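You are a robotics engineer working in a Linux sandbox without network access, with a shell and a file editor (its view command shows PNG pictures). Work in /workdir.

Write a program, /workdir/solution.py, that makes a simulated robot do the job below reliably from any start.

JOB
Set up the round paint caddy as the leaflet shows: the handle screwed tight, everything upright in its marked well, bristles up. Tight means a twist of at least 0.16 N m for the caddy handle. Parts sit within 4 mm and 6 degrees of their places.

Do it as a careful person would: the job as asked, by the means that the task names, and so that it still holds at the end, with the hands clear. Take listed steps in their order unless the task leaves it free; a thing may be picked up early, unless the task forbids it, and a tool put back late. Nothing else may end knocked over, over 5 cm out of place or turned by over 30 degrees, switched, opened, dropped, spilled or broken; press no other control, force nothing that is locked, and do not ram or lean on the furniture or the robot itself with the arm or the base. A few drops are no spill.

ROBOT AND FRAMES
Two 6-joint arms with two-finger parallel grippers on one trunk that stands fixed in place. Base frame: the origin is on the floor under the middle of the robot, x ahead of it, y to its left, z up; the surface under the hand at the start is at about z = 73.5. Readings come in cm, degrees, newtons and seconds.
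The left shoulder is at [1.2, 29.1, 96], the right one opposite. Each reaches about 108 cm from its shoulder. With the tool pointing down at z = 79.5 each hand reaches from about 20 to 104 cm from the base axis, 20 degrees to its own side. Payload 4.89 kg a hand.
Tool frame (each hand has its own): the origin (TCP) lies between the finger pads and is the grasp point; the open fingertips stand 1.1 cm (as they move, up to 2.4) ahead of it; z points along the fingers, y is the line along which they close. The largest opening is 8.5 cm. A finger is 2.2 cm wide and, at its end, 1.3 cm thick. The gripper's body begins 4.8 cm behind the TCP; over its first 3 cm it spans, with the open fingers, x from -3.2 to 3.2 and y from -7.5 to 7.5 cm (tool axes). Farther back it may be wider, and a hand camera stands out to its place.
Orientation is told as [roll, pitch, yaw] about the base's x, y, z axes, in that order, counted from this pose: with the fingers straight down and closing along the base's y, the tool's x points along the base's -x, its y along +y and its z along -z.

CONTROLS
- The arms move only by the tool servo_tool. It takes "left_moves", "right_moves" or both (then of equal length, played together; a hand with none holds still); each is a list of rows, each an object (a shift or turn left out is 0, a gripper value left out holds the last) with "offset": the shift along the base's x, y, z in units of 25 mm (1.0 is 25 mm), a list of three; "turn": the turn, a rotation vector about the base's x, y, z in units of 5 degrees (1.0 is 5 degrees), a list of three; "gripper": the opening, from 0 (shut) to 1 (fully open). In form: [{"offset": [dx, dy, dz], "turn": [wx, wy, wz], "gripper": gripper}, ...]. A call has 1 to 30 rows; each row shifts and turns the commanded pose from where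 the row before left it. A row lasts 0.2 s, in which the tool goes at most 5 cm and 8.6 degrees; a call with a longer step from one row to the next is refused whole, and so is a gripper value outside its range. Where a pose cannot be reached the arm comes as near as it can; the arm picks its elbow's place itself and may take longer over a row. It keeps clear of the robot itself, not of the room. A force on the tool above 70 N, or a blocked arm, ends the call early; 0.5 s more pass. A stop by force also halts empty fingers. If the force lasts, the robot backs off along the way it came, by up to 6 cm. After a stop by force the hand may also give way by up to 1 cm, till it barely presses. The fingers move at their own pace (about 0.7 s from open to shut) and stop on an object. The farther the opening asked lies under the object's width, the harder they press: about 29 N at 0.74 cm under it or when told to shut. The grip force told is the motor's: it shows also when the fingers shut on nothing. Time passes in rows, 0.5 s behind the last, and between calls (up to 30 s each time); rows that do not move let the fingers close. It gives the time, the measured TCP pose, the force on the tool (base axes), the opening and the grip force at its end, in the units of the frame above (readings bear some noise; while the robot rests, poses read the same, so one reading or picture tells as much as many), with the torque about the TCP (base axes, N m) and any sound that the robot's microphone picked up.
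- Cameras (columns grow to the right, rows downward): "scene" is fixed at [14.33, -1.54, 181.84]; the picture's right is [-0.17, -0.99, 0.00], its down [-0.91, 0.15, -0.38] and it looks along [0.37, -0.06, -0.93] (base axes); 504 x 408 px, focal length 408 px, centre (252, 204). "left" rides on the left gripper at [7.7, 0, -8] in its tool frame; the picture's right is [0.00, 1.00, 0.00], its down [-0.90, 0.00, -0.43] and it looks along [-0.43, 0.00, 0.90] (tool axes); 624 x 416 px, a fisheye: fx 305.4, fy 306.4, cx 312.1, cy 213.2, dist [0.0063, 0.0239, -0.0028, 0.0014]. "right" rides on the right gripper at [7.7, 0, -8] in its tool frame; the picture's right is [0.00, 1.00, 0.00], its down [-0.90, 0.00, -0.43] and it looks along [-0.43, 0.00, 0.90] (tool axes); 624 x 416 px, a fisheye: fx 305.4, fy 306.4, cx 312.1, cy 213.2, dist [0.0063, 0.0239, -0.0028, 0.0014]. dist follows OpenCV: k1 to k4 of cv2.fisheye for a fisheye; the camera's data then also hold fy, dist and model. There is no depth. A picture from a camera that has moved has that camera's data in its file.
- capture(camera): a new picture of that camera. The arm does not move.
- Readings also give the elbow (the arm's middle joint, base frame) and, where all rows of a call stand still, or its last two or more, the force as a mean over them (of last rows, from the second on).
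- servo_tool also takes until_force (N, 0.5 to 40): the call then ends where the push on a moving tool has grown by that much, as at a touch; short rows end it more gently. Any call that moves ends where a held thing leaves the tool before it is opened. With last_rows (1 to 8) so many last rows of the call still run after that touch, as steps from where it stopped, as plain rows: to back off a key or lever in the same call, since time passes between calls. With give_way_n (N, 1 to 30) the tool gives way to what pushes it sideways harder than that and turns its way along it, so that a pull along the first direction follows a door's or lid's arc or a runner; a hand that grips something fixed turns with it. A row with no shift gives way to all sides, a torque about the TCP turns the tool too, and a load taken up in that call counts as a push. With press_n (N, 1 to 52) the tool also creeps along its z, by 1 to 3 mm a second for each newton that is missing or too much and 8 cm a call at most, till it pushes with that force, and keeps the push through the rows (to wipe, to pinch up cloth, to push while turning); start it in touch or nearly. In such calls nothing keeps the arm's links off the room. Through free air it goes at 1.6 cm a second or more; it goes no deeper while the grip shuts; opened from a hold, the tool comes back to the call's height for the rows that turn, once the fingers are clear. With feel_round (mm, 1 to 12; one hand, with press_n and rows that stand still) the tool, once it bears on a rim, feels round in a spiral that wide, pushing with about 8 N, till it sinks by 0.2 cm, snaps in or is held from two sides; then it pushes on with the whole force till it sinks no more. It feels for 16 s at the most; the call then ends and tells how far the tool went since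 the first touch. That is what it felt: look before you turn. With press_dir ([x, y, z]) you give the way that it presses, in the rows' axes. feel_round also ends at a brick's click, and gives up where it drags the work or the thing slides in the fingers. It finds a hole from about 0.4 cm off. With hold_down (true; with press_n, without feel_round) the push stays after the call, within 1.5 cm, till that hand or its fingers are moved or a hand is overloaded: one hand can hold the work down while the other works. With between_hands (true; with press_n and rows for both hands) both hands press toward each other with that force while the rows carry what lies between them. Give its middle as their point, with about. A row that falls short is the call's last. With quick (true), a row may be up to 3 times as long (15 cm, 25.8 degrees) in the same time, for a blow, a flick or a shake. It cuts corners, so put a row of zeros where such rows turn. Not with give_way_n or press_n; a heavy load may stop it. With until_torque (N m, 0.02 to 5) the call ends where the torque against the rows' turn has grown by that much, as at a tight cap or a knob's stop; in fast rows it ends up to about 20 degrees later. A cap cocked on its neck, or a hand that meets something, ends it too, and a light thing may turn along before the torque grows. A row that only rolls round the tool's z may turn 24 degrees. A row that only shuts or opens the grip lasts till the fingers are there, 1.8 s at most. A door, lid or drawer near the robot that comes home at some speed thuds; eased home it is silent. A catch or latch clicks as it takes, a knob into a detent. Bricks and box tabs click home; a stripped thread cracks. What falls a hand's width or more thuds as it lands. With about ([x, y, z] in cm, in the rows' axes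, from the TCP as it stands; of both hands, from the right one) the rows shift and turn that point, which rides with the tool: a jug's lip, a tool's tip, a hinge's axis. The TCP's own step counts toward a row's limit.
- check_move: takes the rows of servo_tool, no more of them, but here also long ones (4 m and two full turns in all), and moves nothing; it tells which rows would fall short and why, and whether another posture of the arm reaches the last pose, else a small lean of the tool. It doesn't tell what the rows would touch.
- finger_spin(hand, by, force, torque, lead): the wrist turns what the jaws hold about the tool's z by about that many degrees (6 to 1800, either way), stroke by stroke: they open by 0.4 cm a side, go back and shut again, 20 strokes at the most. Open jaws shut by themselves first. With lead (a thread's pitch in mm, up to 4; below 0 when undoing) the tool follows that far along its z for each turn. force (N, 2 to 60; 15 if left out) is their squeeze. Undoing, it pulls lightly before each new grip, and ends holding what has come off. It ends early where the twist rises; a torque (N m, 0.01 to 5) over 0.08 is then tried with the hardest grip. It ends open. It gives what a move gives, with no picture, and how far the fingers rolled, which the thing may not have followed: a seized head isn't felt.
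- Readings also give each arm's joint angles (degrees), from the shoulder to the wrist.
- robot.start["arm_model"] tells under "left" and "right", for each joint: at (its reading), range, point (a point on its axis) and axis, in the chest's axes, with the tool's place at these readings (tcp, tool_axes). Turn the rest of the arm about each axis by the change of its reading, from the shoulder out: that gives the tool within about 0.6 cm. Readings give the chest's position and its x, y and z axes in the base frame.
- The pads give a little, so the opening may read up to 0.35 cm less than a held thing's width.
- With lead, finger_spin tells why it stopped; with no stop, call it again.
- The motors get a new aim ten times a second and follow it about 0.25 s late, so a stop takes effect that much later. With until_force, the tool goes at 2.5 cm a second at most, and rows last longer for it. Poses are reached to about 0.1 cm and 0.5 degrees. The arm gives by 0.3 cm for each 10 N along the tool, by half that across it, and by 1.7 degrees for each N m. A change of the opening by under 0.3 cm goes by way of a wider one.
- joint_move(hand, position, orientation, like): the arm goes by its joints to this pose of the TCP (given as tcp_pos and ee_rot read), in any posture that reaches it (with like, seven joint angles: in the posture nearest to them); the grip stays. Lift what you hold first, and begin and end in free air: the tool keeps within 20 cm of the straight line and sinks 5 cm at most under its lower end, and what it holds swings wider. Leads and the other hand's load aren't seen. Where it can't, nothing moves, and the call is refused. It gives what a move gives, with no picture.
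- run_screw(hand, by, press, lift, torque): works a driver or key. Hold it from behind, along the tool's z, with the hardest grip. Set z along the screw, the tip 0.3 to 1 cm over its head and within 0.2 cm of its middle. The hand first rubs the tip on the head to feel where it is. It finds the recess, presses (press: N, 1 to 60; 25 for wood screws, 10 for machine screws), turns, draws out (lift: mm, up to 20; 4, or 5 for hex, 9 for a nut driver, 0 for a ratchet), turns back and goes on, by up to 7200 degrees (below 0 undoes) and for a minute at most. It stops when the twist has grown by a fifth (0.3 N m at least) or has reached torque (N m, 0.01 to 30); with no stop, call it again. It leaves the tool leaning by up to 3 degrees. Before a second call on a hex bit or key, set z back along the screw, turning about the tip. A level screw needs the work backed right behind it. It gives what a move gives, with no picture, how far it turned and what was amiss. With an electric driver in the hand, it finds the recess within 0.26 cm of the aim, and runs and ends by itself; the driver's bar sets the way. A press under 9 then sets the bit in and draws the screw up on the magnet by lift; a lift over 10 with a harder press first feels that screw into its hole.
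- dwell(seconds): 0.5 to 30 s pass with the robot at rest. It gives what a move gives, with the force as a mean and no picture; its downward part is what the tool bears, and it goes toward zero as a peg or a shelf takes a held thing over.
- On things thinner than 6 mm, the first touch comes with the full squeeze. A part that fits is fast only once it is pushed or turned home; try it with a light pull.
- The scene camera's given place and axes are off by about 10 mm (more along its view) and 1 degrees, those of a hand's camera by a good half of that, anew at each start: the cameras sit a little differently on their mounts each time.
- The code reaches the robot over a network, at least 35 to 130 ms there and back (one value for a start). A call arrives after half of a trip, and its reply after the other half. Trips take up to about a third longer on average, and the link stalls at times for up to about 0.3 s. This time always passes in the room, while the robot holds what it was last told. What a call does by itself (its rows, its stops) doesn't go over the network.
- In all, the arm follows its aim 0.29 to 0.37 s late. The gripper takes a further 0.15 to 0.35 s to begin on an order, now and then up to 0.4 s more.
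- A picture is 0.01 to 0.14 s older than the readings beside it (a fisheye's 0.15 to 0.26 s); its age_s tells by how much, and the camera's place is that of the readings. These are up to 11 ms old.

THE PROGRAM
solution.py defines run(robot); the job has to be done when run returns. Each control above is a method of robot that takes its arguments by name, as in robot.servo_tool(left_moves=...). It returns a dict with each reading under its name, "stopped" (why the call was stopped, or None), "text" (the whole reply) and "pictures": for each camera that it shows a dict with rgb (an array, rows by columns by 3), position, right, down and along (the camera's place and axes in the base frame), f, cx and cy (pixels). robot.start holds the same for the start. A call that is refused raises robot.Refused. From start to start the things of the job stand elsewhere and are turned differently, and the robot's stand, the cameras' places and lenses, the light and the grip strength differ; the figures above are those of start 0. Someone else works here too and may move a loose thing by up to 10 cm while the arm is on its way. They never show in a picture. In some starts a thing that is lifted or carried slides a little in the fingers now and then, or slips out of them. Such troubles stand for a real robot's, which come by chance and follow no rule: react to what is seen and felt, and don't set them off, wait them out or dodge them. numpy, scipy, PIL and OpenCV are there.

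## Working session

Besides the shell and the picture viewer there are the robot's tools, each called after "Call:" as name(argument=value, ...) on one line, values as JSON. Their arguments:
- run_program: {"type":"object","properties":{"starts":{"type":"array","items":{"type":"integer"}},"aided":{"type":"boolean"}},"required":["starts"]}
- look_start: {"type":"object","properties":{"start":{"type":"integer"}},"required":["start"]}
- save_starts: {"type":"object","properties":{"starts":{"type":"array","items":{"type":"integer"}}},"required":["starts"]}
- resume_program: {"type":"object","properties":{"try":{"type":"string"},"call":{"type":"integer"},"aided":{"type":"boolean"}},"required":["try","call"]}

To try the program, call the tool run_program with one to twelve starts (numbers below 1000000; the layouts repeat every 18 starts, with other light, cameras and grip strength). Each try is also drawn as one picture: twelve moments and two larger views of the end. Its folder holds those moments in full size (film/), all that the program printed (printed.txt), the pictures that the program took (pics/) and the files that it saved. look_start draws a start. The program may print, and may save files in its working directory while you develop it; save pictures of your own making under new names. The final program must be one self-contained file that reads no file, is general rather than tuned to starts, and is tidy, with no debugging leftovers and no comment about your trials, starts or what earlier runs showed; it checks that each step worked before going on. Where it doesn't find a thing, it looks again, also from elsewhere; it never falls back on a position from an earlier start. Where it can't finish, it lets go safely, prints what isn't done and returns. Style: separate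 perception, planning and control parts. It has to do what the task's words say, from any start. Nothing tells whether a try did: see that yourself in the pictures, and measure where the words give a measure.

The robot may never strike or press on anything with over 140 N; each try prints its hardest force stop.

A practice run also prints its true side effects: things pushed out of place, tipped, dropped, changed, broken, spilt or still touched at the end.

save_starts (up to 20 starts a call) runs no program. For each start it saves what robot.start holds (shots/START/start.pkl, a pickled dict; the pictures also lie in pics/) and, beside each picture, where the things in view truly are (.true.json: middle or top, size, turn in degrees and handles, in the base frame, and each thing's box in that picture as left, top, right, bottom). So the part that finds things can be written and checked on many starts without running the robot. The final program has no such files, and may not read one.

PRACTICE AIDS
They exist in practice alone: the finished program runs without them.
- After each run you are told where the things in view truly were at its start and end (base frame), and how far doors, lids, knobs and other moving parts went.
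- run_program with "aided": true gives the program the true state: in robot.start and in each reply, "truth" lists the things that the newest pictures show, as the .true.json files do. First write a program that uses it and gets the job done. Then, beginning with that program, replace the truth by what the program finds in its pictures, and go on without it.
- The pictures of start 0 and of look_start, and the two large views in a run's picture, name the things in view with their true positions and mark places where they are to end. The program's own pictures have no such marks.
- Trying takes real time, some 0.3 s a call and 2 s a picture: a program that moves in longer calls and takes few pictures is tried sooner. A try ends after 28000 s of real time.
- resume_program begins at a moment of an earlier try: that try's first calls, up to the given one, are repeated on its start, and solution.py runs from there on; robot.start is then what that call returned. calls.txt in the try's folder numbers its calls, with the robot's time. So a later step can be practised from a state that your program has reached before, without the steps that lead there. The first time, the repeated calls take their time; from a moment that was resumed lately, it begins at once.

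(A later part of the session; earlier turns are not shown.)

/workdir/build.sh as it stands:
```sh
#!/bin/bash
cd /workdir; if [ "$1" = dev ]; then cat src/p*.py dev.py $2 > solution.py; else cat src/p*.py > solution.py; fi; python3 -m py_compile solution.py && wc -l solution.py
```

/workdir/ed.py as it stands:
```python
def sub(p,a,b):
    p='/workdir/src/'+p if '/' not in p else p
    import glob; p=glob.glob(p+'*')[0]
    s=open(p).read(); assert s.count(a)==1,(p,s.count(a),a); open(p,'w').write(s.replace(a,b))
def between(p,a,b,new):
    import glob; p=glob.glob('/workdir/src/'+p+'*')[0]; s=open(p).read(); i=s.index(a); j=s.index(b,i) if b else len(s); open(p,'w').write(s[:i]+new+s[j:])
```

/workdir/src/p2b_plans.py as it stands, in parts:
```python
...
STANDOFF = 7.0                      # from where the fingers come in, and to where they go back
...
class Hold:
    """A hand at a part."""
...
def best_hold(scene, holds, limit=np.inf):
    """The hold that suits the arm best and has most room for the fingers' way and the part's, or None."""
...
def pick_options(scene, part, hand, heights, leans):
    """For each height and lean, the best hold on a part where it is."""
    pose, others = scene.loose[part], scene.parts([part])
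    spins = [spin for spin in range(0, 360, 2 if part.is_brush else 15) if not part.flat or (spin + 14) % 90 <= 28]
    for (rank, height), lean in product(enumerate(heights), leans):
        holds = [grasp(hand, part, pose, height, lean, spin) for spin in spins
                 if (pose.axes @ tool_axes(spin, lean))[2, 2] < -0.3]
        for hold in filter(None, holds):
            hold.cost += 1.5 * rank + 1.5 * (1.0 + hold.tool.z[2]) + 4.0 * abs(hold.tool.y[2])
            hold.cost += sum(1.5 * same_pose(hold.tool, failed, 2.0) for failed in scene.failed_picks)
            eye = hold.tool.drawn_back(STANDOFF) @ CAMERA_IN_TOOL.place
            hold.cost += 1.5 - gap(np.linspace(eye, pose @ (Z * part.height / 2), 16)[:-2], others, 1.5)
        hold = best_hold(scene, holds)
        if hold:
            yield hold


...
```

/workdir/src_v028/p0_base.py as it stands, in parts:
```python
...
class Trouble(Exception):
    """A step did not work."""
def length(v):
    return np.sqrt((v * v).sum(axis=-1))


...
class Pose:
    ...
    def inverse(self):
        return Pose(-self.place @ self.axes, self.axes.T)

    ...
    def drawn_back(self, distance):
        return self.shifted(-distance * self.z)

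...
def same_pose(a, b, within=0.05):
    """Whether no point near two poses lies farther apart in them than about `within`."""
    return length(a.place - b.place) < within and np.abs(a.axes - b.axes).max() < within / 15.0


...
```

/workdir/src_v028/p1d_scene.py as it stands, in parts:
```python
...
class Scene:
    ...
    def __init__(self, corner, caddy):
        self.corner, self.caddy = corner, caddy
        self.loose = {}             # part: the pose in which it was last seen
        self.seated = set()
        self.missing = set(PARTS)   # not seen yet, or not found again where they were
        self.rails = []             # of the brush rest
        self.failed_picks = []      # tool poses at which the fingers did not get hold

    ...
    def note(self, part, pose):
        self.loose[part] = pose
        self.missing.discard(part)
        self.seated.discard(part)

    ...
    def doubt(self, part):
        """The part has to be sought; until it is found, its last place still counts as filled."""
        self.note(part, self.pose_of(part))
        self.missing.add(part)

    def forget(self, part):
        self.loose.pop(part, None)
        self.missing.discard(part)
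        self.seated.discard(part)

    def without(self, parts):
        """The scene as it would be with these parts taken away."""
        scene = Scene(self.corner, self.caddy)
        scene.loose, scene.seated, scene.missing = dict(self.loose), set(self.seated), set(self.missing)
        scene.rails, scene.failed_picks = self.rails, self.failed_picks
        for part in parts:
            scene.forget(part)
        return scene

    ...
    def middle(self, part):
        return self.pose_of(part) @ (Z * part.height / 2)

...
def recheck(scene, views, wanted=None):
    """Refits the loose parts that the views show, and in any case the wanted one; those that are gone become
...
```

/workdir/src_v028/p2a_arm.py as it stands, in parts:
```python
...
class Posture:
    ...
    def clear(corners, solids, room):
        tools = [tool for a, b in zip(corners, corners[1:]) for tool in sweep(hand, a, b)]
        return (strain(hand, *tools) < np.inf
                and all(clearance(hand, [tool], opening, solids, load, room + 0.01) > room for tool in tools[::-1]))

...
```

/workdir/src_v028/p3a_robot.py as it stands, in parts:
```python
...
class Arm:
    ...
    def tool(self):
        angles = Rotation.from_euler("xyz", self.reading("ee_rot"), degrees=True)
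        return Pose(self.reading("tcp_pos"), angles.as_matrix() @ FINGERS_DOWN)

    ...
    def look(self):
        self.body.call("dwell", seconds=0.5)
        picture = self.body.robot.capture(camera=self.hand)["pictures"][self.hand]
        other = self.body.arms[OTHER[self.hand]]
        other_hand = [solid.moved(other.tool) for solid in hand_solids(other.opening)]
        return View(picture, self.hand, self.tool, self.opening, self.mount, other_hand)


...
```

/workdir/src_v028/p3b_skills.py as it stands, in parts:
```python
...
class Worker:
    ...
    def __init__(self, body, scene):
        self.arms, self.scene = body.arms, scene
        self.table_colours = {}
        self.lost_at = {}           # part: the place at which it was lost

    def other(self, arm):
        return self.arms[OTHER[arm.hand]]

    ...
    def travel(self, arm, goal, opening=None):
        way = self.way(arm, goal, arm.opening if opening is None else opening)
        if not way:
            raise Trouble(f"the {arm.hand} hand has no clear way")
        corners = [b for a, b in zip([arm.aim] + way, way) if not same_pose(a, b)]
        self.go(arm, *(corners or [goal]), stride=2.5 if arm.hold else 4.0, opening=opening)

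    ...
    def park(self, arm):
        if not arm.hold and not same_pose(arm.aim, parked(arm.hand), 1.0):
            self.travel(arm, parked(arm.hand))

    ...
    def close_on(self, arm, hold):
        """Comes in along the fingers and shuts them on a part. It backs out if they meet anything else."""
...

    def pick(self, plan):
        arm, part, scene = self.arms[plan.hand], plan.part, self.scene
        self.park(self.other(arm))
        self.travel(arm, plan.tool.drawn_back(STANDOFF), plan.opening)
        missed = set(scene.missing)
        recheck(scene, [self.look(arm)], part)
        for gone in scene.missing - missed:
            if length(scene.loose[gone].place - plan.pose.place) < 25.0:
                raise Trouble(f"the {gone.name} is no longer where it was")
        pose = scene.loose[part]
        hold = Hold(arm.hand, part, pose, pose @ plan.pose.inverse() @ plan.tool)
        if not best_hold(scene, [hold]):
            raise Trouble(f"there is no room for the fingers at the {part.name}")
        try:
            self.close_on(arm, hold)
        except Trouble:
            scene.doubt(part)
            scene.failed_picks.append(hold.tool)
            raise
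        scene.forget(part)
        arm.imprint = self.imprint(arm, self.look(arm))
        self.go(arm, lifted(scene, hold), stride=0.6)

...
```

```bash
cd /workdir && python3 - <<'E'
from ed import *
between('p3b','    def pick(self, plan):','        scene.forget(part)\n        arm.imprint','''    def confirm(self, arm, part):
        """Looks whether a part and those near it are still where they were. If the same sight has missed a part
        before, and the part was then found there after all, the sight is at fault."""
        scene, missed = self.scene, set(self.scene.missing)
        recheck(scene, [self.look(arm)], part)
        for gone in scene.missing - missed:
            alarm = np.r_[scene.middle(gone), arm.aim.place]
            if any(length(alarm - earlier) < 1.5 for earlier in self.alarms):
                scene.note(gone, scene.loose[gone])
            self.alarms.append(alarm)
        for gone in scene.missing - missed:
            if length(scene.middle(gone) - scene.middle(part)) < 25.0:
                raise Trouble(f"the {gone.name} is not seen where it was")

    def pick(self, plan):
        arm, part, scene = self.arms[plan.hand], plan.part, self.scene
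        scene.tried_picks.append(plan.tool)
        self.park(self.other(arm))
        self.travel(arm, plan.tool.drawn_back(STANDOFF), plan.opening)
        self.confirm(arm, part)
        pose = scene.loose[part]
        hold = Hold(arm.hand, part, pose, pose @ plan.pose.inverse() @ plan.tool)
        if not best_hold(scene, [hold]):
            raise Trouble(f"there is no room for the fingers at the {part.name}")
        try:
            self.close_on(arm, hold)
        except Trouble:
            scene.doubt(part)
            raise
        scene.tried_picks.clear()
''')
sub('p3b','''        self.lost_at = {}           # part: the place at which it was lost
''','''        self.lost_at = {}           # part: the place at which it was lost
        self.alarms = []            # where a picture missed a part, and where the hand was
''')
sub('p1d','''        self.failed_picks = []      # tool poses at which the fingers did not get hold''','''        self.tried_picks = []       # tool poses that were tried since the fingers last got hold''')
sub('p1d','''scene.rails, scene.failed_picks = self.rails, self.failed_picks''','''scene.rails, scene.tried_picks = self.rails, self.tried_picks''')
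sub('p2b','''same_pose(hold.tool, failed, 2.0) for failed in scene.failed_picks)''','''same_pose(hold.tool, tried, 2.0) for tried in scene.tried_picks)''')
E
grep -n "failed_picks" src/*.py; grep -B14 -A6 "cannot be brought over" runs/02[2-9]*/log.txt | cut -c1-230; grep -B8 -A3 "did not get hold of the \(pearl\|mixing\|wide\|narrow\)" runs/02[2-9]*/log.txt | cut -c10-220
```

```text
runs/024_start200/log.txt-[65]   stop servo_tool stopped in row 11 (right hand): the force on the tool changed by as mu [] r [71.92 -0.27 89.64] [-0.3 -0.2 18.2] F[-0.5 -0.7  1.4] o3.48 
runs/024_start200/log.txt-[65]  lower left 1.30 err [-0.03 -0.04  1.3 ] r [71.92 -0.27 89.64] [-0.3 -0.2 18.2] F[-0.5 -0.7  1.4] o3.48
runs/024_start200/log.txt-[74]   stop servo_tool stopped in row 18 (right hand): the force on the tool changed by as mu [] r [72.03 -0.27 88.85] [ 0.4  0.  18.2] F[-0.4 -0.4 -0.5] o3.43 
runs/024_start200/log.txt-[75]   stop servo_tool stopped in row 2 (right hand): the force on the tool changed by as muc [] r [72.03 -0.27 88.85] [ 0.3 -0.1 18.1] F[1.4 0.4 0.1] o3.43 
runs/024_start200/log.txt-[75]  lower left 0.51 err [0.04 0.03 0.51] r [72.03 -0.27 88.85] [ 0.3 -0.1 18.1] F[1.4 0.4 0.1] o3.43
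runs/024_start200/log.txt-[78]   stop finger_spin None [] r [72.04 -0.27 88.52] [  -0.2   -0.4 -131.5] F[0.3 0.8 0.4] o5.14 {'fingers rolled': 1050.0}
runs/024_start200/log.txt-[79]   stop finger_spin the twist at the wrist rose to the torque asked for [] r [72.01 -0.25 88.4 ] [ 0.1  0.5 12.8] F[0.8 0.3 0.3] o5.12 {'fingers rolled': 390.0}
runs/024_start200/log.txt-[80] PLAN mixing beaker  left lean 0 cost 0.6  t 242.3 cpu 24 mem 325 18:44
runs/024_start200/log.txt-[84]  recheck v18 missing [] [66.57 34.93 76.3 ] moved [0.03 0.   0.  ] q 0.88 TRUE [66.6, 35.0, 76.3] tilt 0 yaw 132.0
runs/024_start200/log.txt-[89]  grip l [66.47 34.86 79.19] [ 0.  -0.4 15.2] F[-0.4  0.1  2.6] o4.95 width 4.94 err [ 0.12 -0.04  0.01]
runs/024_start200/log.txt-[96]   SLID
runs/024_start200/log.txt-[96]   sinkage v20 -0.6579880195521213 sh 0.43 pr 0.52 [78.62 -6.97 83.61] TRUE [78.7, -7.0, 84.3] tilt 0 yaw 106.0
runs/024_start200/log.txt-[96] SHOW_LOAD
runs/024_start200/log.txt-[102]   held v22,21 LOCATE foot [-0.19  0.    5.09] d [-0.12  0.   -0.6 ] swing 0.3 share 0.71 mid [64.23 19.76 90.75] [64.35 19.76 91.35] TRUE [64.3, 19.8, 91.4] tilt 0 yaw 105.0
runs/024_start200/log.txt:[103] >>> Trying again: the mixing beaker cannot be brought over its place.
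runs/024_start200/log.txt-[103] PUT_AWAY
runs/024_start200/log.txt-[103] SET_DOWN
runs/024_start200/log.txt-[107]   stop servo_tool stopped in row 23 (left hand): the force on the tool changed by as muc [] l [70.97 28.47 78.53] [ 0.2 -0.7  0.3] F[-0.6  0.2  1.6] o4.77 
runs/024_start200/log.txt-[111]  recheck v24 missing [] [71.08 28.51 76.3 ] moved [-0.29 -0.08  0.  ] q 0.82 TRUE [71.2, 28.6, 76.3] tilt 0 yaw 105.0
runs/024_start200/log.txt-[111] PLAN mixing beaker  left lean 0 cost 0.6  t 307.0 cpu 28 mem 325 18:45
runs/024_start200/log.txt-[114]  recheck v25 missing [] [71.12 28.5  76.3 ] moved [ 0.03 -0.01  0.  ] q 0.87 TRUE [71.2, 28.6, 76.3] tilt 0 yaw 105.0
start196/log.txt-[276]  grip r [ 58.92 -36.9   80.79] [ -0.1   0.1 -15.1] F[ 0.2  0.2 -0.3] o3.48 width 3.36 err [-0.1   0.    0.01]
start196/log.txt-[288]  lower left -0.00 err [-0.07 -0.07  0.  ] r [52.75  4.22 81.99] [ 0.2  0.3 87.5] F[-0.3  1.  -0.4] o3.43
start196/log.txt-[294]  seat silver metallic v58 (array([-0.07, -0.1 ,  0.  ]), 'lean 0.0') sh 0.73 pr 1.00 [52.79  4.17 79.8 ] TRUE [52.7, 4.1, 79.8] tilt 0 yaw 91.0
start196/log.txt-[294] PLAN wide brush  left lean 90 cost 1.8  t 622.3 cpu 47 mem 317 18:32
start196/log.txt-[298]  recheck v59 missing [] [ 63.54 -21.47  75.12] moved [0.01 0.13 0.  ] q 0.88 TRUE [63.5, -21.5, 75.1] tilt 90 yaw -7.0
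start196/log.txt-[304]  grip l [ 63.82 -19.07  76.84] [ -0.5   0.2 -96.4] F[-0.7  0.3 -0.6] o1.61 width 1.60 err [ 0.02 -0.   -0.06]
start196/log.txt-[307] PASS_OVER
start196/log.txt-[314]   held v62,61 LOCATE foot [8.38 0.   3.17] d [2.4  0.   1.43] swing -3.5 share 0.41 mid [55.32 23.92 87.96] [56.49 24.88 85.86] TRUE [53.7, 24.0, 84.9] tilt 105 yaw -69.0
start196/log.txt:[322] >>> Trying again: the fingers did not get hold of the wide brush.
start196/log.txt-[322] PUT_AWAY
start196/log.txt-[323] SET_DOWN
start196/log.txt-[331]  recheck v64 missing [] [55.35 24.75 73.92] moved [ 0.04 -3.13  0.  ] q 0.87 TRUE [55.4, 24.7, 73.9] tilt 90 yaw 0.0

start197/log.txt-[355] PLAN narrow brush  right lean 75 cost 2.6 relay [65.39 21.3  73.92] t 743.8 cpu 52 mem 304 18:33
start197/log.txt-[359]  recheck v71 missing [] [ 86.93 -36.87  75.12] moved [-0.05 -0.14  0.  ] q 0.88 TRUE [86.9, -36.8, 75.1] tilt 90 yaw -16.0
start197/log.txt-[367]  grip r [ 87.34 -34.91  76.67] [   4.4   14.8 -105.4] F[-0.2  0.3  1.4] o1.62 width 1.67 err [ 0.02 -0.04  0.06]
start197/log.txt-[370] SET_DOWN
start197/log.txt-[375]   stop servo_tool stopped in row 23 (right hand): the force on the tool changed by as mu [] r [65.33 14.8  76.13] [  0.1  15.1 -90.3] F[-0.1  0.2  1.7] o1.62 
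start197/log.txt-[379]  recheck v74 missing [] [65.42 12.84 73.92] moved [-0.28 -0.07  0.  ] q 0.79 TRUE [65.4, 12.9, 73.9] tilt 90 yaw 2.0
start197/log.txt-[379] PLAN narrow brush  left lean 90 cost 3.3  t 793.2 cpu 53 mem 304 18:34
start197/log.txt-[383]  recheck v75 missing [] [65.36 12.97 73.92] moved [-0.03  0.14  0.  ] q 0.86 TRUE [65.4, 12.9, 73.9] tilt 90 yaw 2.0
start197/log.txt:[391] >>> Trying again: the fingers did not get hold of the narrow brush.
start197/log.txt-[403]  seat narrow brush v76,77,78,79 None sh 0.25 pr 0.48 [82.65 -9.73 83.1 ] TRUE [61.0, 10.3, 73.9] tilt 90 yaw -1.0
start197/log.txt-[403]  recheck v76,77,78,79 missing ['narrow brush']
start197/log.txt-[403]  find_missing v76,77,78,79 missing [] {'narrow brush': ([61.1, 10.3, 73.9], np.float64(0.01))}

start200/log.txt-[237]  seat gold glitter v50 (array([-0.01, -0.06,  0.  ]), 'lean 0.0') sh 0.76 pr 0.92 [63.68  4.14 80.5 ] TRUE [63.7, 4.1, 80.5] tilt 0 yaw -75.0
start200/log.txt-[237] PLAN silver glitter  left lean 0 cost 0.5  t 530.9 cpu 38 mem 325 18:48
start200/log.txt-[241]  recheck v51 missing [] [66.61 44.89 79.3 ] moved [-0.05 -0.2   0.  ] q 0.65 TRUE [66.8, 45.0, 79.3] tilt 0 yaw -136.0
start200/log.txt-[245]  grip l [66.49 44.9  80.77] [ 0.1 -0.1 14.8] F[ 0.4  0.4 -0.1] o3.44 width 3.36 err [0.12 0.04 0.03]
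start200/log.txt-[255]  lower left 0.13 err [-0.05 -0.03  0.13] l [67.04  7.72 82.1 ] [ 0.   0.3 30.8] F[0.  0.  0.3] o3.44
start200/log.txt-[261]  seat silver glitter v55 (array([ 0.  , -0.02,  0.  ]), 'lean 0.0') sh 0.80 pr 0.98 [67.15  7.79 80.5 ] TRUE [67.2, 7.8, 80.5] tilt 0 yaw -121.0
start200/log.txt-[261] PLAN pearl metallic  left lean 0 cost 0.5  t 573.9 cpu 40 mem 325 18:48
start200/log.txt-[264]  recheck v56 missing [] [62.82 27.2  78.6 ] moved [-0.04 -0.03  0.  ] q 0.86 TRUE [62.9, 27.3, 78.6] tilt 0 yaw -119.0
start200/log.txt:[267] >>> Trying again: the fingers did not get hold of the pearl metallic.
start200/log.txt-[279]  seat pearl metallic v57,58,59,60 None sh 0.31 pr 0.09 [68.02 -8.79 79.8 ] TRUE [62.9, 27.3, 78.6] tilt 0 yaw -119.0
start200/log.txt-[279]  recheck v57,58,59,60 missing []
start200/log.txt-[279]  find_missing v57,58,59,60 missing [] {}

start207/log.txt-[364]  lower left 0.06 err [ 0.01 -0.09  0.06] l [76.69  5.67 87.54] [ 0.1 -0.1 40.8] F[ 0.3  0.8 -0.2] o0.9
start207/log.txt-[370]  seat wide brush v69 (array([ 0.05, -0.05,  0.  ]), 'lean 0.0') sh 0.49 pr 0.97 [76.72  5.82 83.1 ] TRUE [76.8, 5.7, 83.1] tilt 0 yaw -139.0
start207/log.txt-[370] PLAN narrow brush  right lean 90 cost 3.2  t 727.3 cpu 41 mem 321 18:50
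start207/log.txt-[374]  recheck v70 missing [] [ 93.1  -29.58  75.12] moved [-0.01  0.    0.  ] q 0.75 TRUE [93.0, -29.6, 75.1] tilt 90 yaw -6.0
start207/log.txt-[385]  grip r [ 92.97 -27.06  76.83] [ 13.6   0.3 -95.9] F[ 1.2  0.  -0.3] o1.7 width 1.60 err [ 0.09  0.03 -0.09]
start207/log.txt-[388] PASS_OVER
start207/log.txt-[394]   held v73,72 LOCATE foot [7.46 0.   2.22] d [1.56 0.   0.44] swing -0.9 share 0.45 mid [ 70.42 -21.27  87.96] [ 70.67 -22.46  86.94] TRUE [70.4, -21.2, 88.0] tilt 55 yaw 118.0
start207/log.txt-[400]   stop servo_tool stopped in row 5 (left hand): the force on the tool changed by as much [] l [ 70.64 -18.35  89.87] [-34.5 -45.2 -45.3] F[ 0.  -0.3  0.2] o1.75 
start207/log.txt:[401] >>> Trying again: the fingers did not get hold of the narrow brush.
start207/log.txt-[401] PUT_AWAY
start207/log.txt-[402] SET_DOWN
start207/log.txt-[407]   stop servo_tool stopped in row 23 (right hand): the force on the tool changed by as mu [] r [70.33 19.89 75.99] [ -0.2   1.2 -90.1] F[-0.5  0.   0.8] o1.59 

start209/log.txt-[56] SCREW_IN
start209/log.txt-[62]   stop servo_tool stopped in row 17 (right hand): the force on the tool changed by as mu [] r [63.27  4.13 88.87] [-0.1  0.4 31.6] F[-0.3  0.7 -2.8] o3.49 
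start209/log.txt-[63]   stop servo_tool stopped in row 2 (right hand): the force on the tool changed by as muc [] r [63.27  4.13 88.87] [-0.1  0.4 31.6] F[-0.4 -1.   0.6] o3.49 
start209/log.txt-[63]  lower left 0.50 err [-0.   -0.04  0.5 ] r [63.27  4.13 88.87] [-0.1  0.4 31.6] F[-0.4 -1.   0.6] o3.49
start209/log.txt-[66]   stop finger_spin None [] r [63.29  4.15 88.57] [   0.     0.6 -118.5] F[ 0.1 -0.3  0.2] o5.17 {'fingers rolled': 1050.0}
start209/log.txt-[67]   stop finger_spin the twist at the wrist rose to the torque asked for [] r [63.27  4.13 88.55] [ 0.1 -1.  36. ] F[-0.3 -0.1 -0.1] o5.17 {'fingers rolled': 384.0}
start209/log.txt-[68] PLAN mixing beaker  right lean 0 cost 0.6  t 228.3 cpu 24 mem 314 19:07
start209/log.txt-[71]  recheck v17 missing [] [50.04 26.65 76.3 ] moved [ 0.03 -0.04  0.  ] q 0.88 TRUE [50.1, 26.7, 76.3] tilt 0 yaw -141.0
start209/log.txt:[81] >>> Trying again: the fingers did not get hold of the mixing beaker.
start209/log.txt-[94]  seat mixing beaker v18,19,20,21 None sh 0.25 pr 0.00 [56.39 -2.36 77.5 ] TRUE [58.2, 30.1, 76.3] tilt 0 yaw -147.0
start209/log.txt-[94]  recheck v18,19,20,21 missing ['mixing beaker']
start209/log.txt-[94]  find_missing v18,19,20,21 missing [] {'mixing beaker': ([58.1, 30.1, 76.3], np.float64(1.0))}
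```

```bash
cd /workdir && ./build.sh dev && cat chk.py
```

```text
2430 solution.py
"""chk.py runs...: end state of aided runs, from the last truths logged"""
exec(open('/workdir/off.py').read())
import re
for run in sys.argv[1:]:
    V=pickle.load(open(run+'/log.pkl','rb'))['views']; T={}
    for v in V:
        for t in v['truth'] or []: T[t['name']]=t
    L=open(run+'/log.txt').read(); ev=[re.sub(r'^\[\d+\] +(>>> )?','',l)[:70] for l in L.split('\n') if re.search('>>>|STRAIGHTEN|SHORT|Traceback|FIND_CADDY|LET_DOWN',l)]
    if not T: print(run,ev); continue
    c=T['round paint caddy']; caddy=caddy_pose(*c['centre'][:2],c['yaw']); out=[]
    for p in PARTS:
        t=next(t for k,t in T.items() if all(w in k for w in p.name.split()))
        e=np.array(t['centre'])-caddy@seat_of(p)@(Z*p.height/2); out.append((length(e),t['tilt'],p.name))
    print(run,'worst %.2f %s'%(max(out)[0],max(out)[2]),'tilt',max(o[1] for o in out),'slid',L.count('SLID'),'lowers',L.count('lower left'),re.findall(r'END t \S+',L),ev)
```

Call:
run_program(starts=[400,401,402,403,404,405,406,407], aided=true)

```text
start 400: the program ran to its end; ended at 1002 s after 500 calls; force stops 0; side effects: none; picture: runs/030_start400/film.png
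truly, at the start (base frame, cm): round paint caddy middle [82.1, -8.8, 76.3], turned -90.0 degrees; sealed base coat jar middle [68.2, -32.6, 77.2], turned -75.0 degrees; sealed silver glitter bottle middle [75.9, 8.8, 79.3], turned 50.0 degrees; sealed gold glitter bottle middle [65.1, -49.5, 79.3], turned -100.0 degrees; sealed silver metallic bottle middle [66.9, -41.7, 78.6], turned -12.0 degrees; sealed gold metallic bottle middle [76.7, 28.2, 78.6], turned 88.0 degrees; sealed pearl metallic bottle middle [78.1, 19.3, 78.6], turned -156.0 degrees; sealed flake pot middle [69.4, 29.0, 76.8], turned -94.0 degrees; blue mixing beaker middle [68.8, 16.0, 76.3], turned 98.0 degrees; fine detail brush middle [95.2, -41.4, 75.1], turned -17.0 degrees; narrow chip brush middle [90.9, -40.0, 75.1], turned -17.0 degrees; wide chip brush middle [84.4, -38.0, 75.1], turned -17.0 degrees; caddy handle middle [75.5, -30.0, 79.1], turned -82.0 degrees; brass knob middle [68.0, -59.5, 74.4], turned 90.0 degrees; brass knob middle [75.0, -59.5, 74.4], turned 90.0 degrees; easel mast middle [74.0, -65.5, 74.2], turned -90.0 degrees
truly, at the end (base frame, cm): round paint caddy middle [82.1, -8.8, 76.3], turned -90.0 degrees; sealed base coat jar middle [83.4, 0.4, 78.4], turned -7.0 degrees; sealed silver glitter bottle middle [77.6, -0.5, 80.5], turned 93.0 degrees; sealed gold glitter bottle middle [74.0, -4.0, 80.5], turned -41.0 degrees; sealed silver metallic bottle middle [72.7, -8.8, 79.8], turned 93.0 degrees; sealed gold metallic bottle middle [74.0, -13.6, 79.8], turned 59.0 degrees; sealed pearl metallic bottle middle [77.6, -17.1, 79.8], turned -168.0 degrees; sealed flake pot middle [82.9, -18.3, 78.0], turned -119.0 degrees; blue mixing beaker middle [88.4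, -15.8, 77.5], turned 81.0 degrees; fine detail brush middle [91.1, -11.4, 83.1], turned 59.0 degrees; narrow chip brush middle [91.3, -7.4, 83.1], turned 99.0 degrees; wide chip brush middle [88.9, -2.4, 83.1], turned 133.0 degrees; caddy handle middle [82.1, -8.8, 83.5], turned -62.0 degrees; brass knob middle [68.0, -59.5, 74.4], turned 90.0 degrees; brass knob middle [75.0, -59.5, 74.4], turned 90.0 degrees; easel mast middle [74.0, -65.5, 74.2], turned -90.0 degrees
The caddy is set up.

start 401: the program ran to its end; ended at 1004 s after 487 calls; force stops 0; side effects: none; picture: runs/030_start401/film.png
truly, at the start (base frame, cm): round paint caddy middle [68.5, -1.0, 76.3], turned -90.0 degrees; sealed base coat jar middle [58.3, -23.1, 77.2], turned 4.0 degrees; sealed silver glitter bottle middle [60.5, 40.3, 79.3], turned 162.0 degrees; sealed gold glitter bottle middle [54.3, -40.5, 79.3], turned 7.0 degrees; sealed silver metallic bottle middle [56.0, -33.3, 78.6], turned 133.0 degrees; sealed gold metallic bottle middle [60.0, 29.7, 78.6], turned -43.0 degrees; sealed pearl metallic bottle middle [53.3, 23.8, 78.6], turned 112.0 degrees; sealed flake pot middle [61.8, 17.9, 76.8], turned 165.0 degrees; blue mixing beaker middle [68.5, 38.4, 76.3], turned 129.0 degrees; fine detail brush middle [83.9, -24.5, 75.1], turned 5.0 degrees; narrow chip brush middle [79.4, -24.8, 75.1], turned 5.0 degrees; wide chip brush middle [72.7, -25.4, 75.1], turned 5.0 degrees; caddy handle middle [80.1, -37.4, 79.1], turned -85.0 degrees; brass knob middle [58.0, -49.5, 74.4], turned 90.0 degrees; brass knob middle [65.0, -49.5, 74.4], turned 90.0 degrees; easel mast middle [64.0, -55.5, 74.2], turned -90.0 degrees
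truly, at the end (base frame, cm): round paint caddy middle [68.5, -1.0, 76.3], turned -90.0 degrees; sealed base coat jar middle [69.8, 8.3, 78.4], turned 29.0 degrees; sealed silver glitter bottle middle [64.0, 7.3, 80.5], turned 180.0 degrees; sealed gold glitter bottle middle [60.4, 3.8, 80.5], turned 6.0 degrees; sealed silver metallic bottle middle [59.1, -0.9, 79.8], turned -136.0 degrees; sealed gold metallic bottle middle [60.4, -6.0, 79.8], turned -72.0 degrees; sealed pearl metallic bottle middle [64.1, -9.2, 79.8], turned 84.0 degrees; sealed flake pot middle [69.3, -10.4, 78.0], turned 139.0 degrees; blue mixing beaker middle [74.8, -8.0, 77.5], turned 110.0 degrees; fine detail brush middle [77.6, -3.6, 83.1], turned 89.0 degrees; narrow chip brush middle [77.7, 0.4, 83.1], turned -81.0 degrees; wide chip brush middle [75.3, 5.3, 83.1], turned -47.0 degrees; caddy handle middle [68.5, -1.0, 83.5], turned -76.0 degrees; brass knob middle [58.0, -49.5, 74.4], turned 90.0 degrees; easel mast middle [64.0, -55.5, 74.2], turned -90.0 degrees; brass knob middle [65.0, -49.5, 74.4], turned 90.0 degrees
The caddy is set up.

start 402: the program ran to its end; ended at 1101 s after 545 calls; force stops 0; side effects: none; picture: runs/030_start402/film.png
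truly, at the start (base frame, cm): round paint caddy middle [61.1, 4.6, 76.3], turned -92.0 degrees; sealed base coat jar middle [60.6, -22.9, 77.2], turned -106.0 degrees; sealed silver glitter bottle middle [55.2, 31.4, 79.3], turned 147.0 degrees; sealed gold glitter bottle middle [57.8, -34.8, 79.3], turned -81.0 degrees; sealed silver metallic bottle middle [82.4, -2.9, 78.6], turned -132.0 degrees; sealed gold metallic bottle middle [65.2, 25.2, 78.6], turned -5.0 degrees; sealed pearl metallic bottle middle [63.2, 35.4, 78.6], turned -9.0 degrees; sealed flake pot middle [58.8, 23.7, 76.8], turned -116.0 degrees; blue mixing beaker middle [59.1, 43.6, 76.3], turned 2.0 degrees; fine detail brush middle [81.5, -22.7, 75.1], turned -3.0 degrees; narrow chip brush middle [77.0, -22.5, 75.1], turned -3.0 degrees; wide chip brush middle [70.2, -22.1, 75.1], turned -3.0 degrees; caddy handle middle [53.9, -13.2, 79.1], turned 16.0 degrees; brush rest middle [75.1, -21.3, 74.3], turned -93.0 degrees; little moon picture middle [74.5, -46.5, 79.8], turned -90.0 degrees; leaflet middle [79.1, 41.8, 86.8], turned -89.0 degrees
truly, at the end (base frame, cm): round paint caddy middle [61.1, 4.6, 76.3], turned -92.0 degrees; sealed base coat jar middle [62.7, 13.9, 78.4], turned -72.0 degrees; sealed silver glitter bottle middle [57.0, 13.2, 80.5], turned 173.0 degrees; sealed gold glitter bottle middle [53.2, 9.8, 80.5], turned -55.0 degrees; sealed silver metallic bottle middle [51.7, 5.0, 79.8], turned -89.0 degrees; sealed gold metallic bottle middle [52.8, 0.1, 79.8], turned -36.0 degrees; sealed pearl metallic bottle middle [56.4, -3.5, 79.8], turned -10.0 degrees; sealed flake pot middle [61.7, -4.8, 78.0], turned -113.0 degrees; blue mixing beaker middle [67.2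, -2.6, 77.5], turned -20.0 degrees; fine detail brush middle [70.1, 1.7, 83.1], turned -135.0 degrees; narrow chip brush middle [70.4, 5.7, 83.1], turned -83.0 degrees; wide chip brush middle [68.2, 10.7, 83.1], turned -49.0 degrees; caddy handle middle [61.1, 4.6, 83.5], turned 39.0 degrees; brass knob middle [53.0, -44.5, 74.4], turned 90.0 degrees; easel mast middle [59.0, -50.5, 74.2], turned -90.0 degrees; easel mast middle [59.0, -55.5, 74.2], turned -90.0 degrees
Trying again: the mixing beaker is not seen where it was.
The caddy is set up.

start 403: the program ran to its end; ended at 1073 s after 552 calls; force stops 0; side effects: none; picture: runs/030_start403/film.png
truly, at the start (base frame, cm): round paint caddy middle [68.5, -11.0, 76.3], turned -90.0 degrees; sealed base coat jar middle [66.2, -32.6, 77.2], turned 179.0 degrees; sealed silver glitter bottle middle [52.3, 21.4, 79.3], turned 61.0 degrees; sealed gold glitter bottle middle [63.5, -46.2, 79.3], turned 174.0 degrees; sealed silver metallic bottle middle [56.1, -49.5, 78.6], turned 74.0 degrees; sealed gold metallic bottle middle [55.1, 8.0, 78.6], turned 149.0 degrees; sealed pearl metallic bottle middle [67.3, 19.4, 78.6], turned 4.0 degrees; sealed flake pot middle [59.8, 15.3, 76.8], turned -79.0 degrees; blue mixing beaker middle [60.2, 34.4, 76.3], turned 70.0 degrees; fine detail brush middle [87.0, -38.7, 75.1], turned -3.0 degrees; narrow chip brush middle [82.5, -38.5, 75.1], turned -3.0 degrees; wide chip brush middle [75.7, -38.1, 75.1], turned -3.0 degrees; caddy handle middle [59.4, -36.9, 79.1], turned 157.0 degrees; brass knob middle [58.0, -59.5, 74.4], turned 90.0 degrees; brass knob middle [65.0, -59.5, 74.4], turned 90.0 degrees; easel mast middle [64.0,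 -65.5, 74.2], turned -90.0 degrees
truly, at the end (base frame, cm): round paint caddy middle [68.5, -11.0, 76.3], turned -90.0 degrees; sealed base coat jar middle [69.7, -1.7, 78.4], turned -159.0 degrees; sealed silver glitter bottle middle [64.1, -2.6, 80.5], turned 43.0 degrees; sealed gold glitter bottle middle [60.4, -6.2, 80.5], turned -142.0 degrees; sealed silver metallic bottle middle [59.1, -11.1, 79.8], turned -171.0 degrees; sealed gold metallic bottle middle [60.4, -15.8, 79.8], turned 135.0 degrees; sealed pearl metallic bottle middle [64.0, -19.3, 79.8], turned -9.0 degrees; sealed flake pot middle [69.4, -20.4, 78.0], turned -107.0 degrees; blue mixing beaker middle [74.8, -18.0, 77.5], turned 53.0 degrees; fine detail brush middle [77.5, -13.7, 83.1], turned 76.0 degrees; narrow chip brush middle [77.7, -9.5, 83.1], turned -81.0 degrees; wide chip brush middle [75.3, -4.5, 83.1], turned -47.0 degrees; caddy handle middle [68.5, -11.0, 83.5], turned -170.0 degrees; brass knob middle [58.0, -59.5, 74.4], turned 90.0 degrees; brass knob middle [65.0, -59.5, 74.4], turned 90.0 degrees; easel mast middle [64.0, -65.5, 74.2], turned -90.0 degrees
Trying again: the flake pot slipped out of the fingers.
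Trying again: the silver metallic slipped out of the fingers.
The caddy is set up.

start 404: the program ran to its end; ended at 1068 s after 560 calls; force stops 0; side effects: none; picture: runs/030_start404/film.png
truly, at the start (base frame, cm): round paint caddy middle [73.5, 9.0, 76.3], turned -90.0 degrees; sealed base coat jar middle [62.1, -10.6, 77.2], turned -122.0 degrees; sealed silver glitter bottle middle [68.7, 42.4, 79.3], turned -30.0 degrees; sealed gold glitter bottle middle [70.4, -27.8, 79.3], turned 147.0 degrees; sealed silver metallic bottle middle [60.9, -23.7, 78.6], turned 102.0 degrees; sealed gold metallic bottle middle [57.9, 29.4, 78.6], turned -5.0 degrees; sealed pearl metallic bottle middle [65.7, 48.6, 78.6], turned 72.0 degrees; sealed flake pot middle [71.1, 26.8, 76.8], turned 74.0 degrees; blue mixing beaker middle [65.4, 35.3, 76.3], turned 5.0 degrees; fine detail brush middle [89.8, -19.6, 75.1], turned 1.0 degrees; narrow chip brush middle [85.3, -19.6, 75.1], turned 1.0 degrees; wide chip brush middle [78.5, -19.7, 75.1], turned 1.0 degrees; caddy handle middle [71.0, -11.4, 79.1], turned 117.0 degrees; brass knob middle [63.0, -39.5, 74.4], turned 90.0 degrees; brass knob middle [70.0, -39.5, 74.4], turned 90.0 degrees; brush rest middle [83.3, -18.6, 74.3], turned -89.0 degrees
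truly, at the end (base frame, cm): round paint caddy middle [73.5, 9.0, 76.3], turned -90.0 degrees; sealed base coat jar middle [74.9, 18.3, 78.4], turned -130.0 degrees; sealed silver glitter bottle middle [69.1, 17.4, 80.5], turned 19.0 degrees; sealed gold glitter bottle middle [65.5, 13.9, 80.5], turned 177.0 degrees; sealed silver metallic bottle middle [64.0, 9.0, 79.8], turned -169.0 degrees; sealed gold metallic bottle middle [65.4, 4.2, 79.8], turned -34.0 degrees; sealed pearl metallic bottle middle [69.1, 0.8, 79.8], turned -56.0 degrees; sealed flake pot middle [74.4, -0.3, 78.0], turned 123.0 degrees; blue mixing beaker middle [79.8, 2.0, 77.5], turned -14.0 degrees; fine detail brush middle [82.5, 6.3, 83.1], turned 59.0 degrees; narrow chip brush middle [82.7, 10.5, 83.1], turned 99.0 degrees; wide chip brush middle [80.4, 15.4, 83.1], turned 133.0 degrees; caddy handle middle [73.5, 9.0, 83.5], turned 143.0 degrees; easel base middle [67.5, -64.0, 76.1], turned -90.0 degrees; brass knob middle [63.0, -39.5, 74.4], turned 90.0 degrees; easel mast middle [69.0, -50.5, 74.2], turned -90.0 degrees
Trying again: the silver glitter slipped out of the fingers.
Trying again: the pearl metallic slipped out of the fingers.
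Trying again: the narrow brush cannot be passed to the other hand.
The caddy is set up.

start 405: the program ran to its end; ended at 1099 s after 576 calls; force stops 0; side effects: none; picture: runs/030_start405/film.png
truly, at the start (base frame, cm): round paint caddy middle [82.9, -1.5, 76.3], turned 0.0 degrees; sealed base coat jar middle [64.8, -20.5, 77.2], turned -6.0 degrees; sealed silver glitter bottle middle [64.7, 24.5, 79.3], turned 90.0 degrees; sealed gold glitter bottle middle [63.1, -41.7, 79.3], turned -90.0 degrees; sealed silver metallic bottle middle [69.7, -31.2, 78.6], turned -66.0 degrees; sealed gold metallic bottle middle [74.6, 18.5, 78.6], turned 8.0 degrees; sealed pearl metallic bottle middle [71.0, 42.8, 78.6], turned 93.0 degrees; sealed flake pot middle [79.6, 28.9, 76.8], turned 33.0 degrees; blue mixing beaker middle [67.0, 33.3, 76.3], turned -158.0 degrees; fine detail brush middle [97.5, -30.1, 75.1], turned -6.0 degrees; narrow chip brush middle [93.0, -29.6, 75.1], turned -6.0 degrees; wide chip brush middle [86.3, -28.9, 75.1], turned -6.0 degrees; caddy handle middle [75.7, -24.2, 79.1], turned 128.0 degrees; brass knob middle [68.0, -49.5, 74.4], turned 90.0 degrees; brass knob middle [75.0, -49.5, 74.4], turned 90.0 degrees; easel mast middle [74.0, -55.5, 74.2], turned -90.0 degrees
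truly, at the end (base frame, cm): round paint caddy middle [82.9, -1.5, 76.3], turned 0.0 degrees; sealed base coat jar middle [73.6, -0.2, 78.4], turned 1.0 degrees; sealed silver glitter bottle middle [74.5, -5.9, 80.5], turned 27.0 degrees; sealed gold glitter bottle middle [77.9, -9.6, 80.5], turned -62.0 degrees; sealed silver metallic bottle middle [82.8, -10.9, 79.8], turned -66.0 degrees; sealed gold metallic bottle middle [87.6, -9.7, 79.8], turned 24.0 degrees; sealed pearl metallic bottle middle [91.1, -5.9, 79.8], turned 123.0 degrees; sealed flake pot middle [92.2, -0.8, 78.0], turned 4.0 degrees; blue mixing beaker middle [90.0, 4.8, 77.5], turned 136.0 degrees; fine detail brush middle [85.5, 7.6, 83.1], turned 128.0 degrees; narrow chip brush middle [81.5, 7.8, 83.1], turned -173.0 degrees; wide chip brush middle [76.5, 5.5, 83.1], turned -137.0 degrees; caddy handle middle [82.9, -1.5, 83.5], turned -156.0 degrees; brass knob middle [68.0, -49.5, 74.4], turned 90.0 degrees; easel mast middle [74.0, -55.5, 74.2], turned -90.0 degrees; easel mast middle [74.0, -60.5, 74.2], turned -90.0 degrees
Trying again: the caddy handle slipped out of the fingers.
Trying again: the pearl metallic slipped out of the fingers.
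Trying again: the wide brush slipped out of the fingers.
The caddy is set up.

start 406: the program ran to its end; ended at 1226 s after 606 calls; force stops 0; side effects: none; picture: runs/030_start406/film.png
truly, at the start (base frame, cm): round paint caddy middle [65.6, 4.5, 76.3], turned 6.0 degrees; sealed base coat jar middle [49.2, -30.7, 77.2], turned 92.0 degrees; sealed silver glitter bottle middle [53.6, 48.9, 79.3], turned 103.0 degrees; sealed gold glitter bottle middle [56.4, -35.1, 79.3], turned 6.0 degrees; sealed silver metallic bottle middle [61.4, -24.8, 78.6], turned 109.0 degrees; sealed gold metallic bottle middle [49.2, 25.9, 78.6], turned 180.0 degrees; sealed pearl metallic bottle middle [56.1, 38.4, 78.6], turned -172.0 degrees; sealed flake pot middle [48.8, 40.9, 76.8], turned 155.0 degrees; blue mixing beaker middle [62.2, 31.7, 76.3], turned -102.0 degrees; fine detail brush middle [82.2, -20.1, 75.1], turned 4.0 degrees; narrow chip brush middle [77.7, -20.4, 75.1], turned 4.0 degrees; wide chip brush middle [70.9, -20.9, 75.1], turned 4.0 degrees; caddy handle middle [56.6, -14.2, 79.1], turned 54.0 degrees; little moon picture middle [74.5, -46.5, 79.8], turned -90.0 degrees; picture holder middle [74.5, -46.5, 75.0], turned -90.0 degrees; brass knob middle [60.0, -44.5, 74.4], turned 90.0 degrees
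truly, at the end (base frame, cm): round paint caddy middle [65.6, 4.6, 76.3], turned 5.0 degrees; sealed base coat jar middle [56.1, 5.0, 78.4], turned 119.0 degrees; sealed silver glitter bottle middle [57.8, -0.6, 80.5], turned -30.0 degrees; sealed gold glitter bottle middle [61.5, -4.0, 80.5], turned 27.0 degrees; sealed silver metallic bottle middle [66.5, -4.8, 79.8], turned 115.0 degrees; sealed gold metallic bottle middle [71.1, -3.0, 79.8], turned 171.0 degrees; sealed pearl metallic bottle middle [74.3, 0.9, 79.8], turned 103.0 degrees; sealed flake pot middle [74.9, 6.3, 78.0], turned 116.0 degrees; blue mixing beaker middle [71.9, 11.5, 77.5], turned -116.0 degrees; fine detail brush middle [67.3, 13.9, 83.1], turned -42.0 degrees; narrow chip brush middle [63.3, 13.7, 83.1], turned 14.0 degrees; wide chip brush middle [58.5, 10.8, 83.1], turned -132.0 degrees; caddy handle middle [65.6, 4.6, 83.5], turned 82.0 degrees; brass knob middle [53.0, -44.5, 74.4], turned 90.0 degrees; easel mast middle [59.0, -50.5, 74.2], turned -90.0 degrees; easel mast middle [59.0, -55.5, 74.2], turned -90.0 degrees
Trying again: the flake pot slipped out of the fingers.
Trying again: the silver glitter slipped out of the fingers.
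The caddy is set up.

start 407: the program ran to its end; ended at 880 s after 427 calls; force stops 0; side effects: none; picture: runs/030_start407/film.png
truly, at the start (base frame, cm): round paint caddy middle [63.3, 4.1, 76.3], turned -178.0 degrees; sealed base coat jar middle [55.3, -22.9, 77.2], turned 4.0 degrees; sealed silver glitter bottle middle [41.1, 28.3, 79.3], turned -45.0 degrees; sealed gold glitter bottle middle [49.2, -30.4, 79.3], turned 176.0 degrees; sealed silver metallic bottle middle [55.1, -13.6, 78.6], turned -94.0 degrees; sealed gold metallic bottle middle [46.8, 39.0, 78.6], turned -66.0 degrees; sealed pearl metallic bottle middle [44.2, 3.4, 78.6], turned 172.0 degrees; sealed flake pot middle [59.5, 23.5, 76.8], turned -25.0 degrees; blue mixing beaker middle [50.1, 26.7, 76.3], turned -141.0 degrees; fine detail brush middle [75.2, -19.8, 75.1], turned 2.0 degrees; narrow chip brush middle [70.7, -20.0, 75.1], turned 2.0 degrees; wide chip brush middle [63.9, -20.3, 75.1], turned 2.0 degrees; caddy handle middle [46.7, -13.6, 79.1], turned 86.0 degrees; little moon picture middle [69.5, -46.5, 79.8], turned -90.0 degrees; brass knob middle [55.0, -44.5, 74.4], turned 90.0 degrees; picture holder middle [69.5, -46.5, 75.0], turned -90.0 degrees
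truly, at the end (base frame, cm): round paint caddy middle [63.3, 4.0, 76.3], turned 179.0 degrees; sealed base coat jar middle [72.6, 2.6, 78.4], turned 10.0 degrees; sealed silver glitter bottle middle [71.8, 8.3, 80.5], turned 13.0 degrees; sealed gold glitter bottle middle [68.4, 11.9, 80.5], turned -140.0 degrees; sealed silver metallic bottle middle [63.4, 13.4, 79.8], turned -50.0 degrees; sealed gold metallic bottle middle [58.6, 12.1, 79.8], turned -82.0 degrees; sealed pearl metallic bottle middle [55.0, 8.5, 79.8], turned -157.0 degrees; sealed flake pot middle [53.9, 3.3, 78.0], turned -51.0 degrees; blue mixing beaker middle [56.3, -2.1, 77.5], turned -161.0 degrees; fine detail brush middle [60.6, -5.0, 83.1], turned -33.0 degrees; narrow chip brush middle [64.5, -5.3, 83.1], turned 8.0 degrees; wide chip brush middle [69.6, -3.0, 83.1], turned -138.0 degrees; caddy handle middle [63.3, 4.0, 83.5], turned 109.0 degrees; easel mast middle [54.0, -50.5, 74.2], turned -90.0 degrees; easel mast middle [54.0, -55.5, 74.2], turned -90.0 degrees; brass knob middle [48.0, -44.5, 74.4], turned 90.0 degrees
The caddy is set up.
```

```bash
cd /workdir && export OMP_NUM_THREADS=1 OPENBLAS_NUM_THREADS=1 && python3 chk.py runs/030_* | cut -c1-330; grep -B10 -A6 "cannot be passed" runs/030_start404/log.txt | cut -c1-220; grep -E "caddy v|finger_spin|lower left" runs/030_start407/log.txt | head -12 | cut -c1-200
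```

```text
runs/030_start400 worst 0.14 flake pot tilt 0 slid 1 lowers 12 ['END t 1002.3'] ['The caddy is set up.']
runs/030_start401 worst 0.16 gold metallic tilt 0 slid 3 lowers 14 ['END t 1003.8'] ['The caddy is set up.']
runs/030_start402 worst 0.15 silver glitter tilt 0 slid 0 lowers 13 ['END t 1100.7'] ['Trying again: the mixing beaker is not seen where it was.', 'STRAIGHTEN', 'The caddy is set up.']
runs/030_start403 worst 0.12 wide brush tilt 0 slid 5 lowers 17 ['END t 1072.7'] ['Trying again: the flake pot slipped out of the fingers.', 'Trying again: the silver metallic slipped out of the fingers.', 'The caddy is set up.']
runs/030_start404 worst 0.11 fine brush tilt 1 slid 2 lowers 13 ['END t 1068.0'] ['Trying again: the silver glitter slipped out of the fingers.', 'Trying again: the pearl metallic slipped out of the fingers.', 'Trying again: the narrow brush cannot be passed to the other hand.', 'The caddy is set up.']
runs/030_start405 worst 0.20 gold metallic tilt 0 slid 1 lowers 13 ['END t 1098.7'] ['Trying again: the caddy handle slipped out of the fingers.', 'Trying again: the pearl metallic slipped out of the fingers.', 'Trying again: the wide brush slipped out of the fingers.', 'The caddy is set up.']
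runs/030_start406 worst 0.15 gold glitter tilt 0 slid 5 lowers 13 ['END t 1226.2'] ['Trying again: the flake pot slipped out of the fingers.', 'Trying again: the silver glitter slipped out of the fingers.', 'STRAIGHTEN', 'The caddy is set up.']
runs/030_start407 worst 0.14 gold glitter tilt 0 slid 0 lowers 12 ['END t 880.1'] ['The caddy is set up.']
[376]   held v77,76 LOCATE foot [6.06 0.   1.79] d [0.12 0.   0.14] swing -0.8 share 0.51 mid [ 65.25 -10.88  87.93] [ 65.24 -10.93  87.82] TRUE [65.3, -10.8, 88.0] tilt 35 yaw 120.0
[383]  grip l [66.45 -8.69 91.59] [-29.4 -18.8 -59.8] F[ 0.6  0.5 -0.1] o0.89 width 0.84 err [ 0.02 -0.06 -0.05]
[389]   held v79,78 LOCATE foot [ 0.03  0.   12.78] d [ 0.1   0.   -0.17] swing 0.1 share 0.74 mid [ 65.16 -10.97  87.85] [ 65.17 -10.82  87.97] TRUE [65.2, -10.8, 88.0] tilt 35 yaw 120.0
[398]  lower left -0.06 err [ 0.   -0.08 -0.06] l [80.33 15.37 87.42] [  0.1   0.1 -46.8] F[-0.2  0.6 -1.2] o0.89
[404]  seat wide brush v82 (array([ 0.08, -0.06,  0.  ]), 'lean 0.0') sh 0.51 pr 0.97 [80.31 15.5  83.1 ] TRUE [80.4, 15.4, 83.1] tilt 0 yaw 133.0
[404] PLAN narrow brush  right lean 90 cost 2.2  t 792.0 cpu 48 mem 317 21:06
[408]  recheck v83 missing [] [ 85.36 -19.53  75.12] moved [0.05 0.01 0.  ] q 0.89 TRUE [85.3, -19.6, 75.1] tilt 90 yaw 1.0
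[413]  grip r [ 85.38 -17.09  76.82] [  0.    0.  -89.2] F[ 0.1 -0.4 -0.3] o1.59 width 1.60 err [ 0.04  0.06 -0.04]
[416] PASS_OVER
[422]   held v86,85 LOCATE foot [ 4.45 -0.   -0.78] d [-1.5  -0.   -2.48] swing 38.9 share 0.62 mid [ 65.26 -10.81  88.03] [ 67.47 -10.15  86.41] TRUE [67.4, -10.2, 86.4] tilt 70 yaw 120.0
[423] >>> Trying again: the narrow brush cannot be passed to the other hand.
[423] PUT_AWAY
[423] SET_DOWN
[431]  recheck v88 missing [] [ 65.53 -17.86  73.92] moved [1.58 1.06 0.  ] q 0.52 TRUE [65.7, -18.5, 73.9] tilt 90 yaw -12.0
[431] PLAN narrow brush  right lean 90 cost 3.7  t 848.6 cpu 52 mem 317 21:07
[434]  recheck v89 missing [] [ 65.74 -18.42  73.92] moved [ 0.59 -0.63  0.  ] q 0.92 TRUE [65.7, -18.5, 73.9] tilt 90 yaw -12.0
[444]  grip r [ 66.22 -16.09  75.92] [   0.4    0.  -101.7] F[ 0.1 -0.4  0.6] o1.59 width 1.60 err [-0.02 -0.02  0.01]
[23]  caddy v0,1,2,3,4,5,6 [63.31  4.11] -178.47 share 0.99
[42]  caddy v0,1,2,3,4,5,6,7,8,9,10,11,12 [63.32  4.1 ] -178.47 share 0.99
[61]  lower left 0.49 err [0.07 0.03 0.49] r [63.34  4.02 88.81] [ 0.3 -0.5 31.6] F[3.3 1.6 0. ] o3.48
[64]   stop finger_spin None [] r [63.32  4.   88.43] [   0.2    0.4 -118.1] F[-0.1  0.4 -0.4] o5.19 {'fingers rolled': 1050.0}
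[65]   stop finger_spin the twist at the wrist rose to the torque asked for [] r [63.33  4.01 88.38] [-0.1 -0.5 32.2] F[-0.2  0.1  0.3] o5.19 {'fingers rolled': 380.0}
[86]  lower left 0.01 err [0.04 0.03 0.01] r [56.22 -2.14 80.45] [ 0.  -0.1 26.3] F[-0.3  0.3  0.9] o4.92
[111]  lower left 0.03 err [-0.   -0.07  0.03] l [54.    3.3  80.42] [ -0.1   0.1 -26.1] F[ 0.4  0.5 -0.5] o4.32
[137]  lower left 0.07 err [-0.    0.06  0.07] r [72.63  2.6  80.41] [-0.1  0.1 35.8] F[-0.5 -0.5 -2.2] o5.49
[162]  lower left 0.02 err [ 0.02 -0.08  0.02] l [68.35 11.94 82.02] [-0.3 -0.2 -1.7] F[ 0.7 -0.3 -0.1] o3.45
[194]  lower left 0.06 err [0.03 0.03 0.06] r [71.77  8.32 82.07] [  0.    0.  117.1] F[-1.8 -0.4 -0.4] o3.46
[218]  lower left 0.00 err [-0.04 -0.04  0.  ] r [55.07  8.56 82.06] [ 0.   0.4 61.2] F[-0.7 -0.7  0.5] o3.45
[241]  lower left 0.12 err [-0.13 -0.04  0.12] r [58.55 12.16 82.1 ] [  0.  -14.8  44.6] F[ 0.9  0.3 -0.7] o3.48
```

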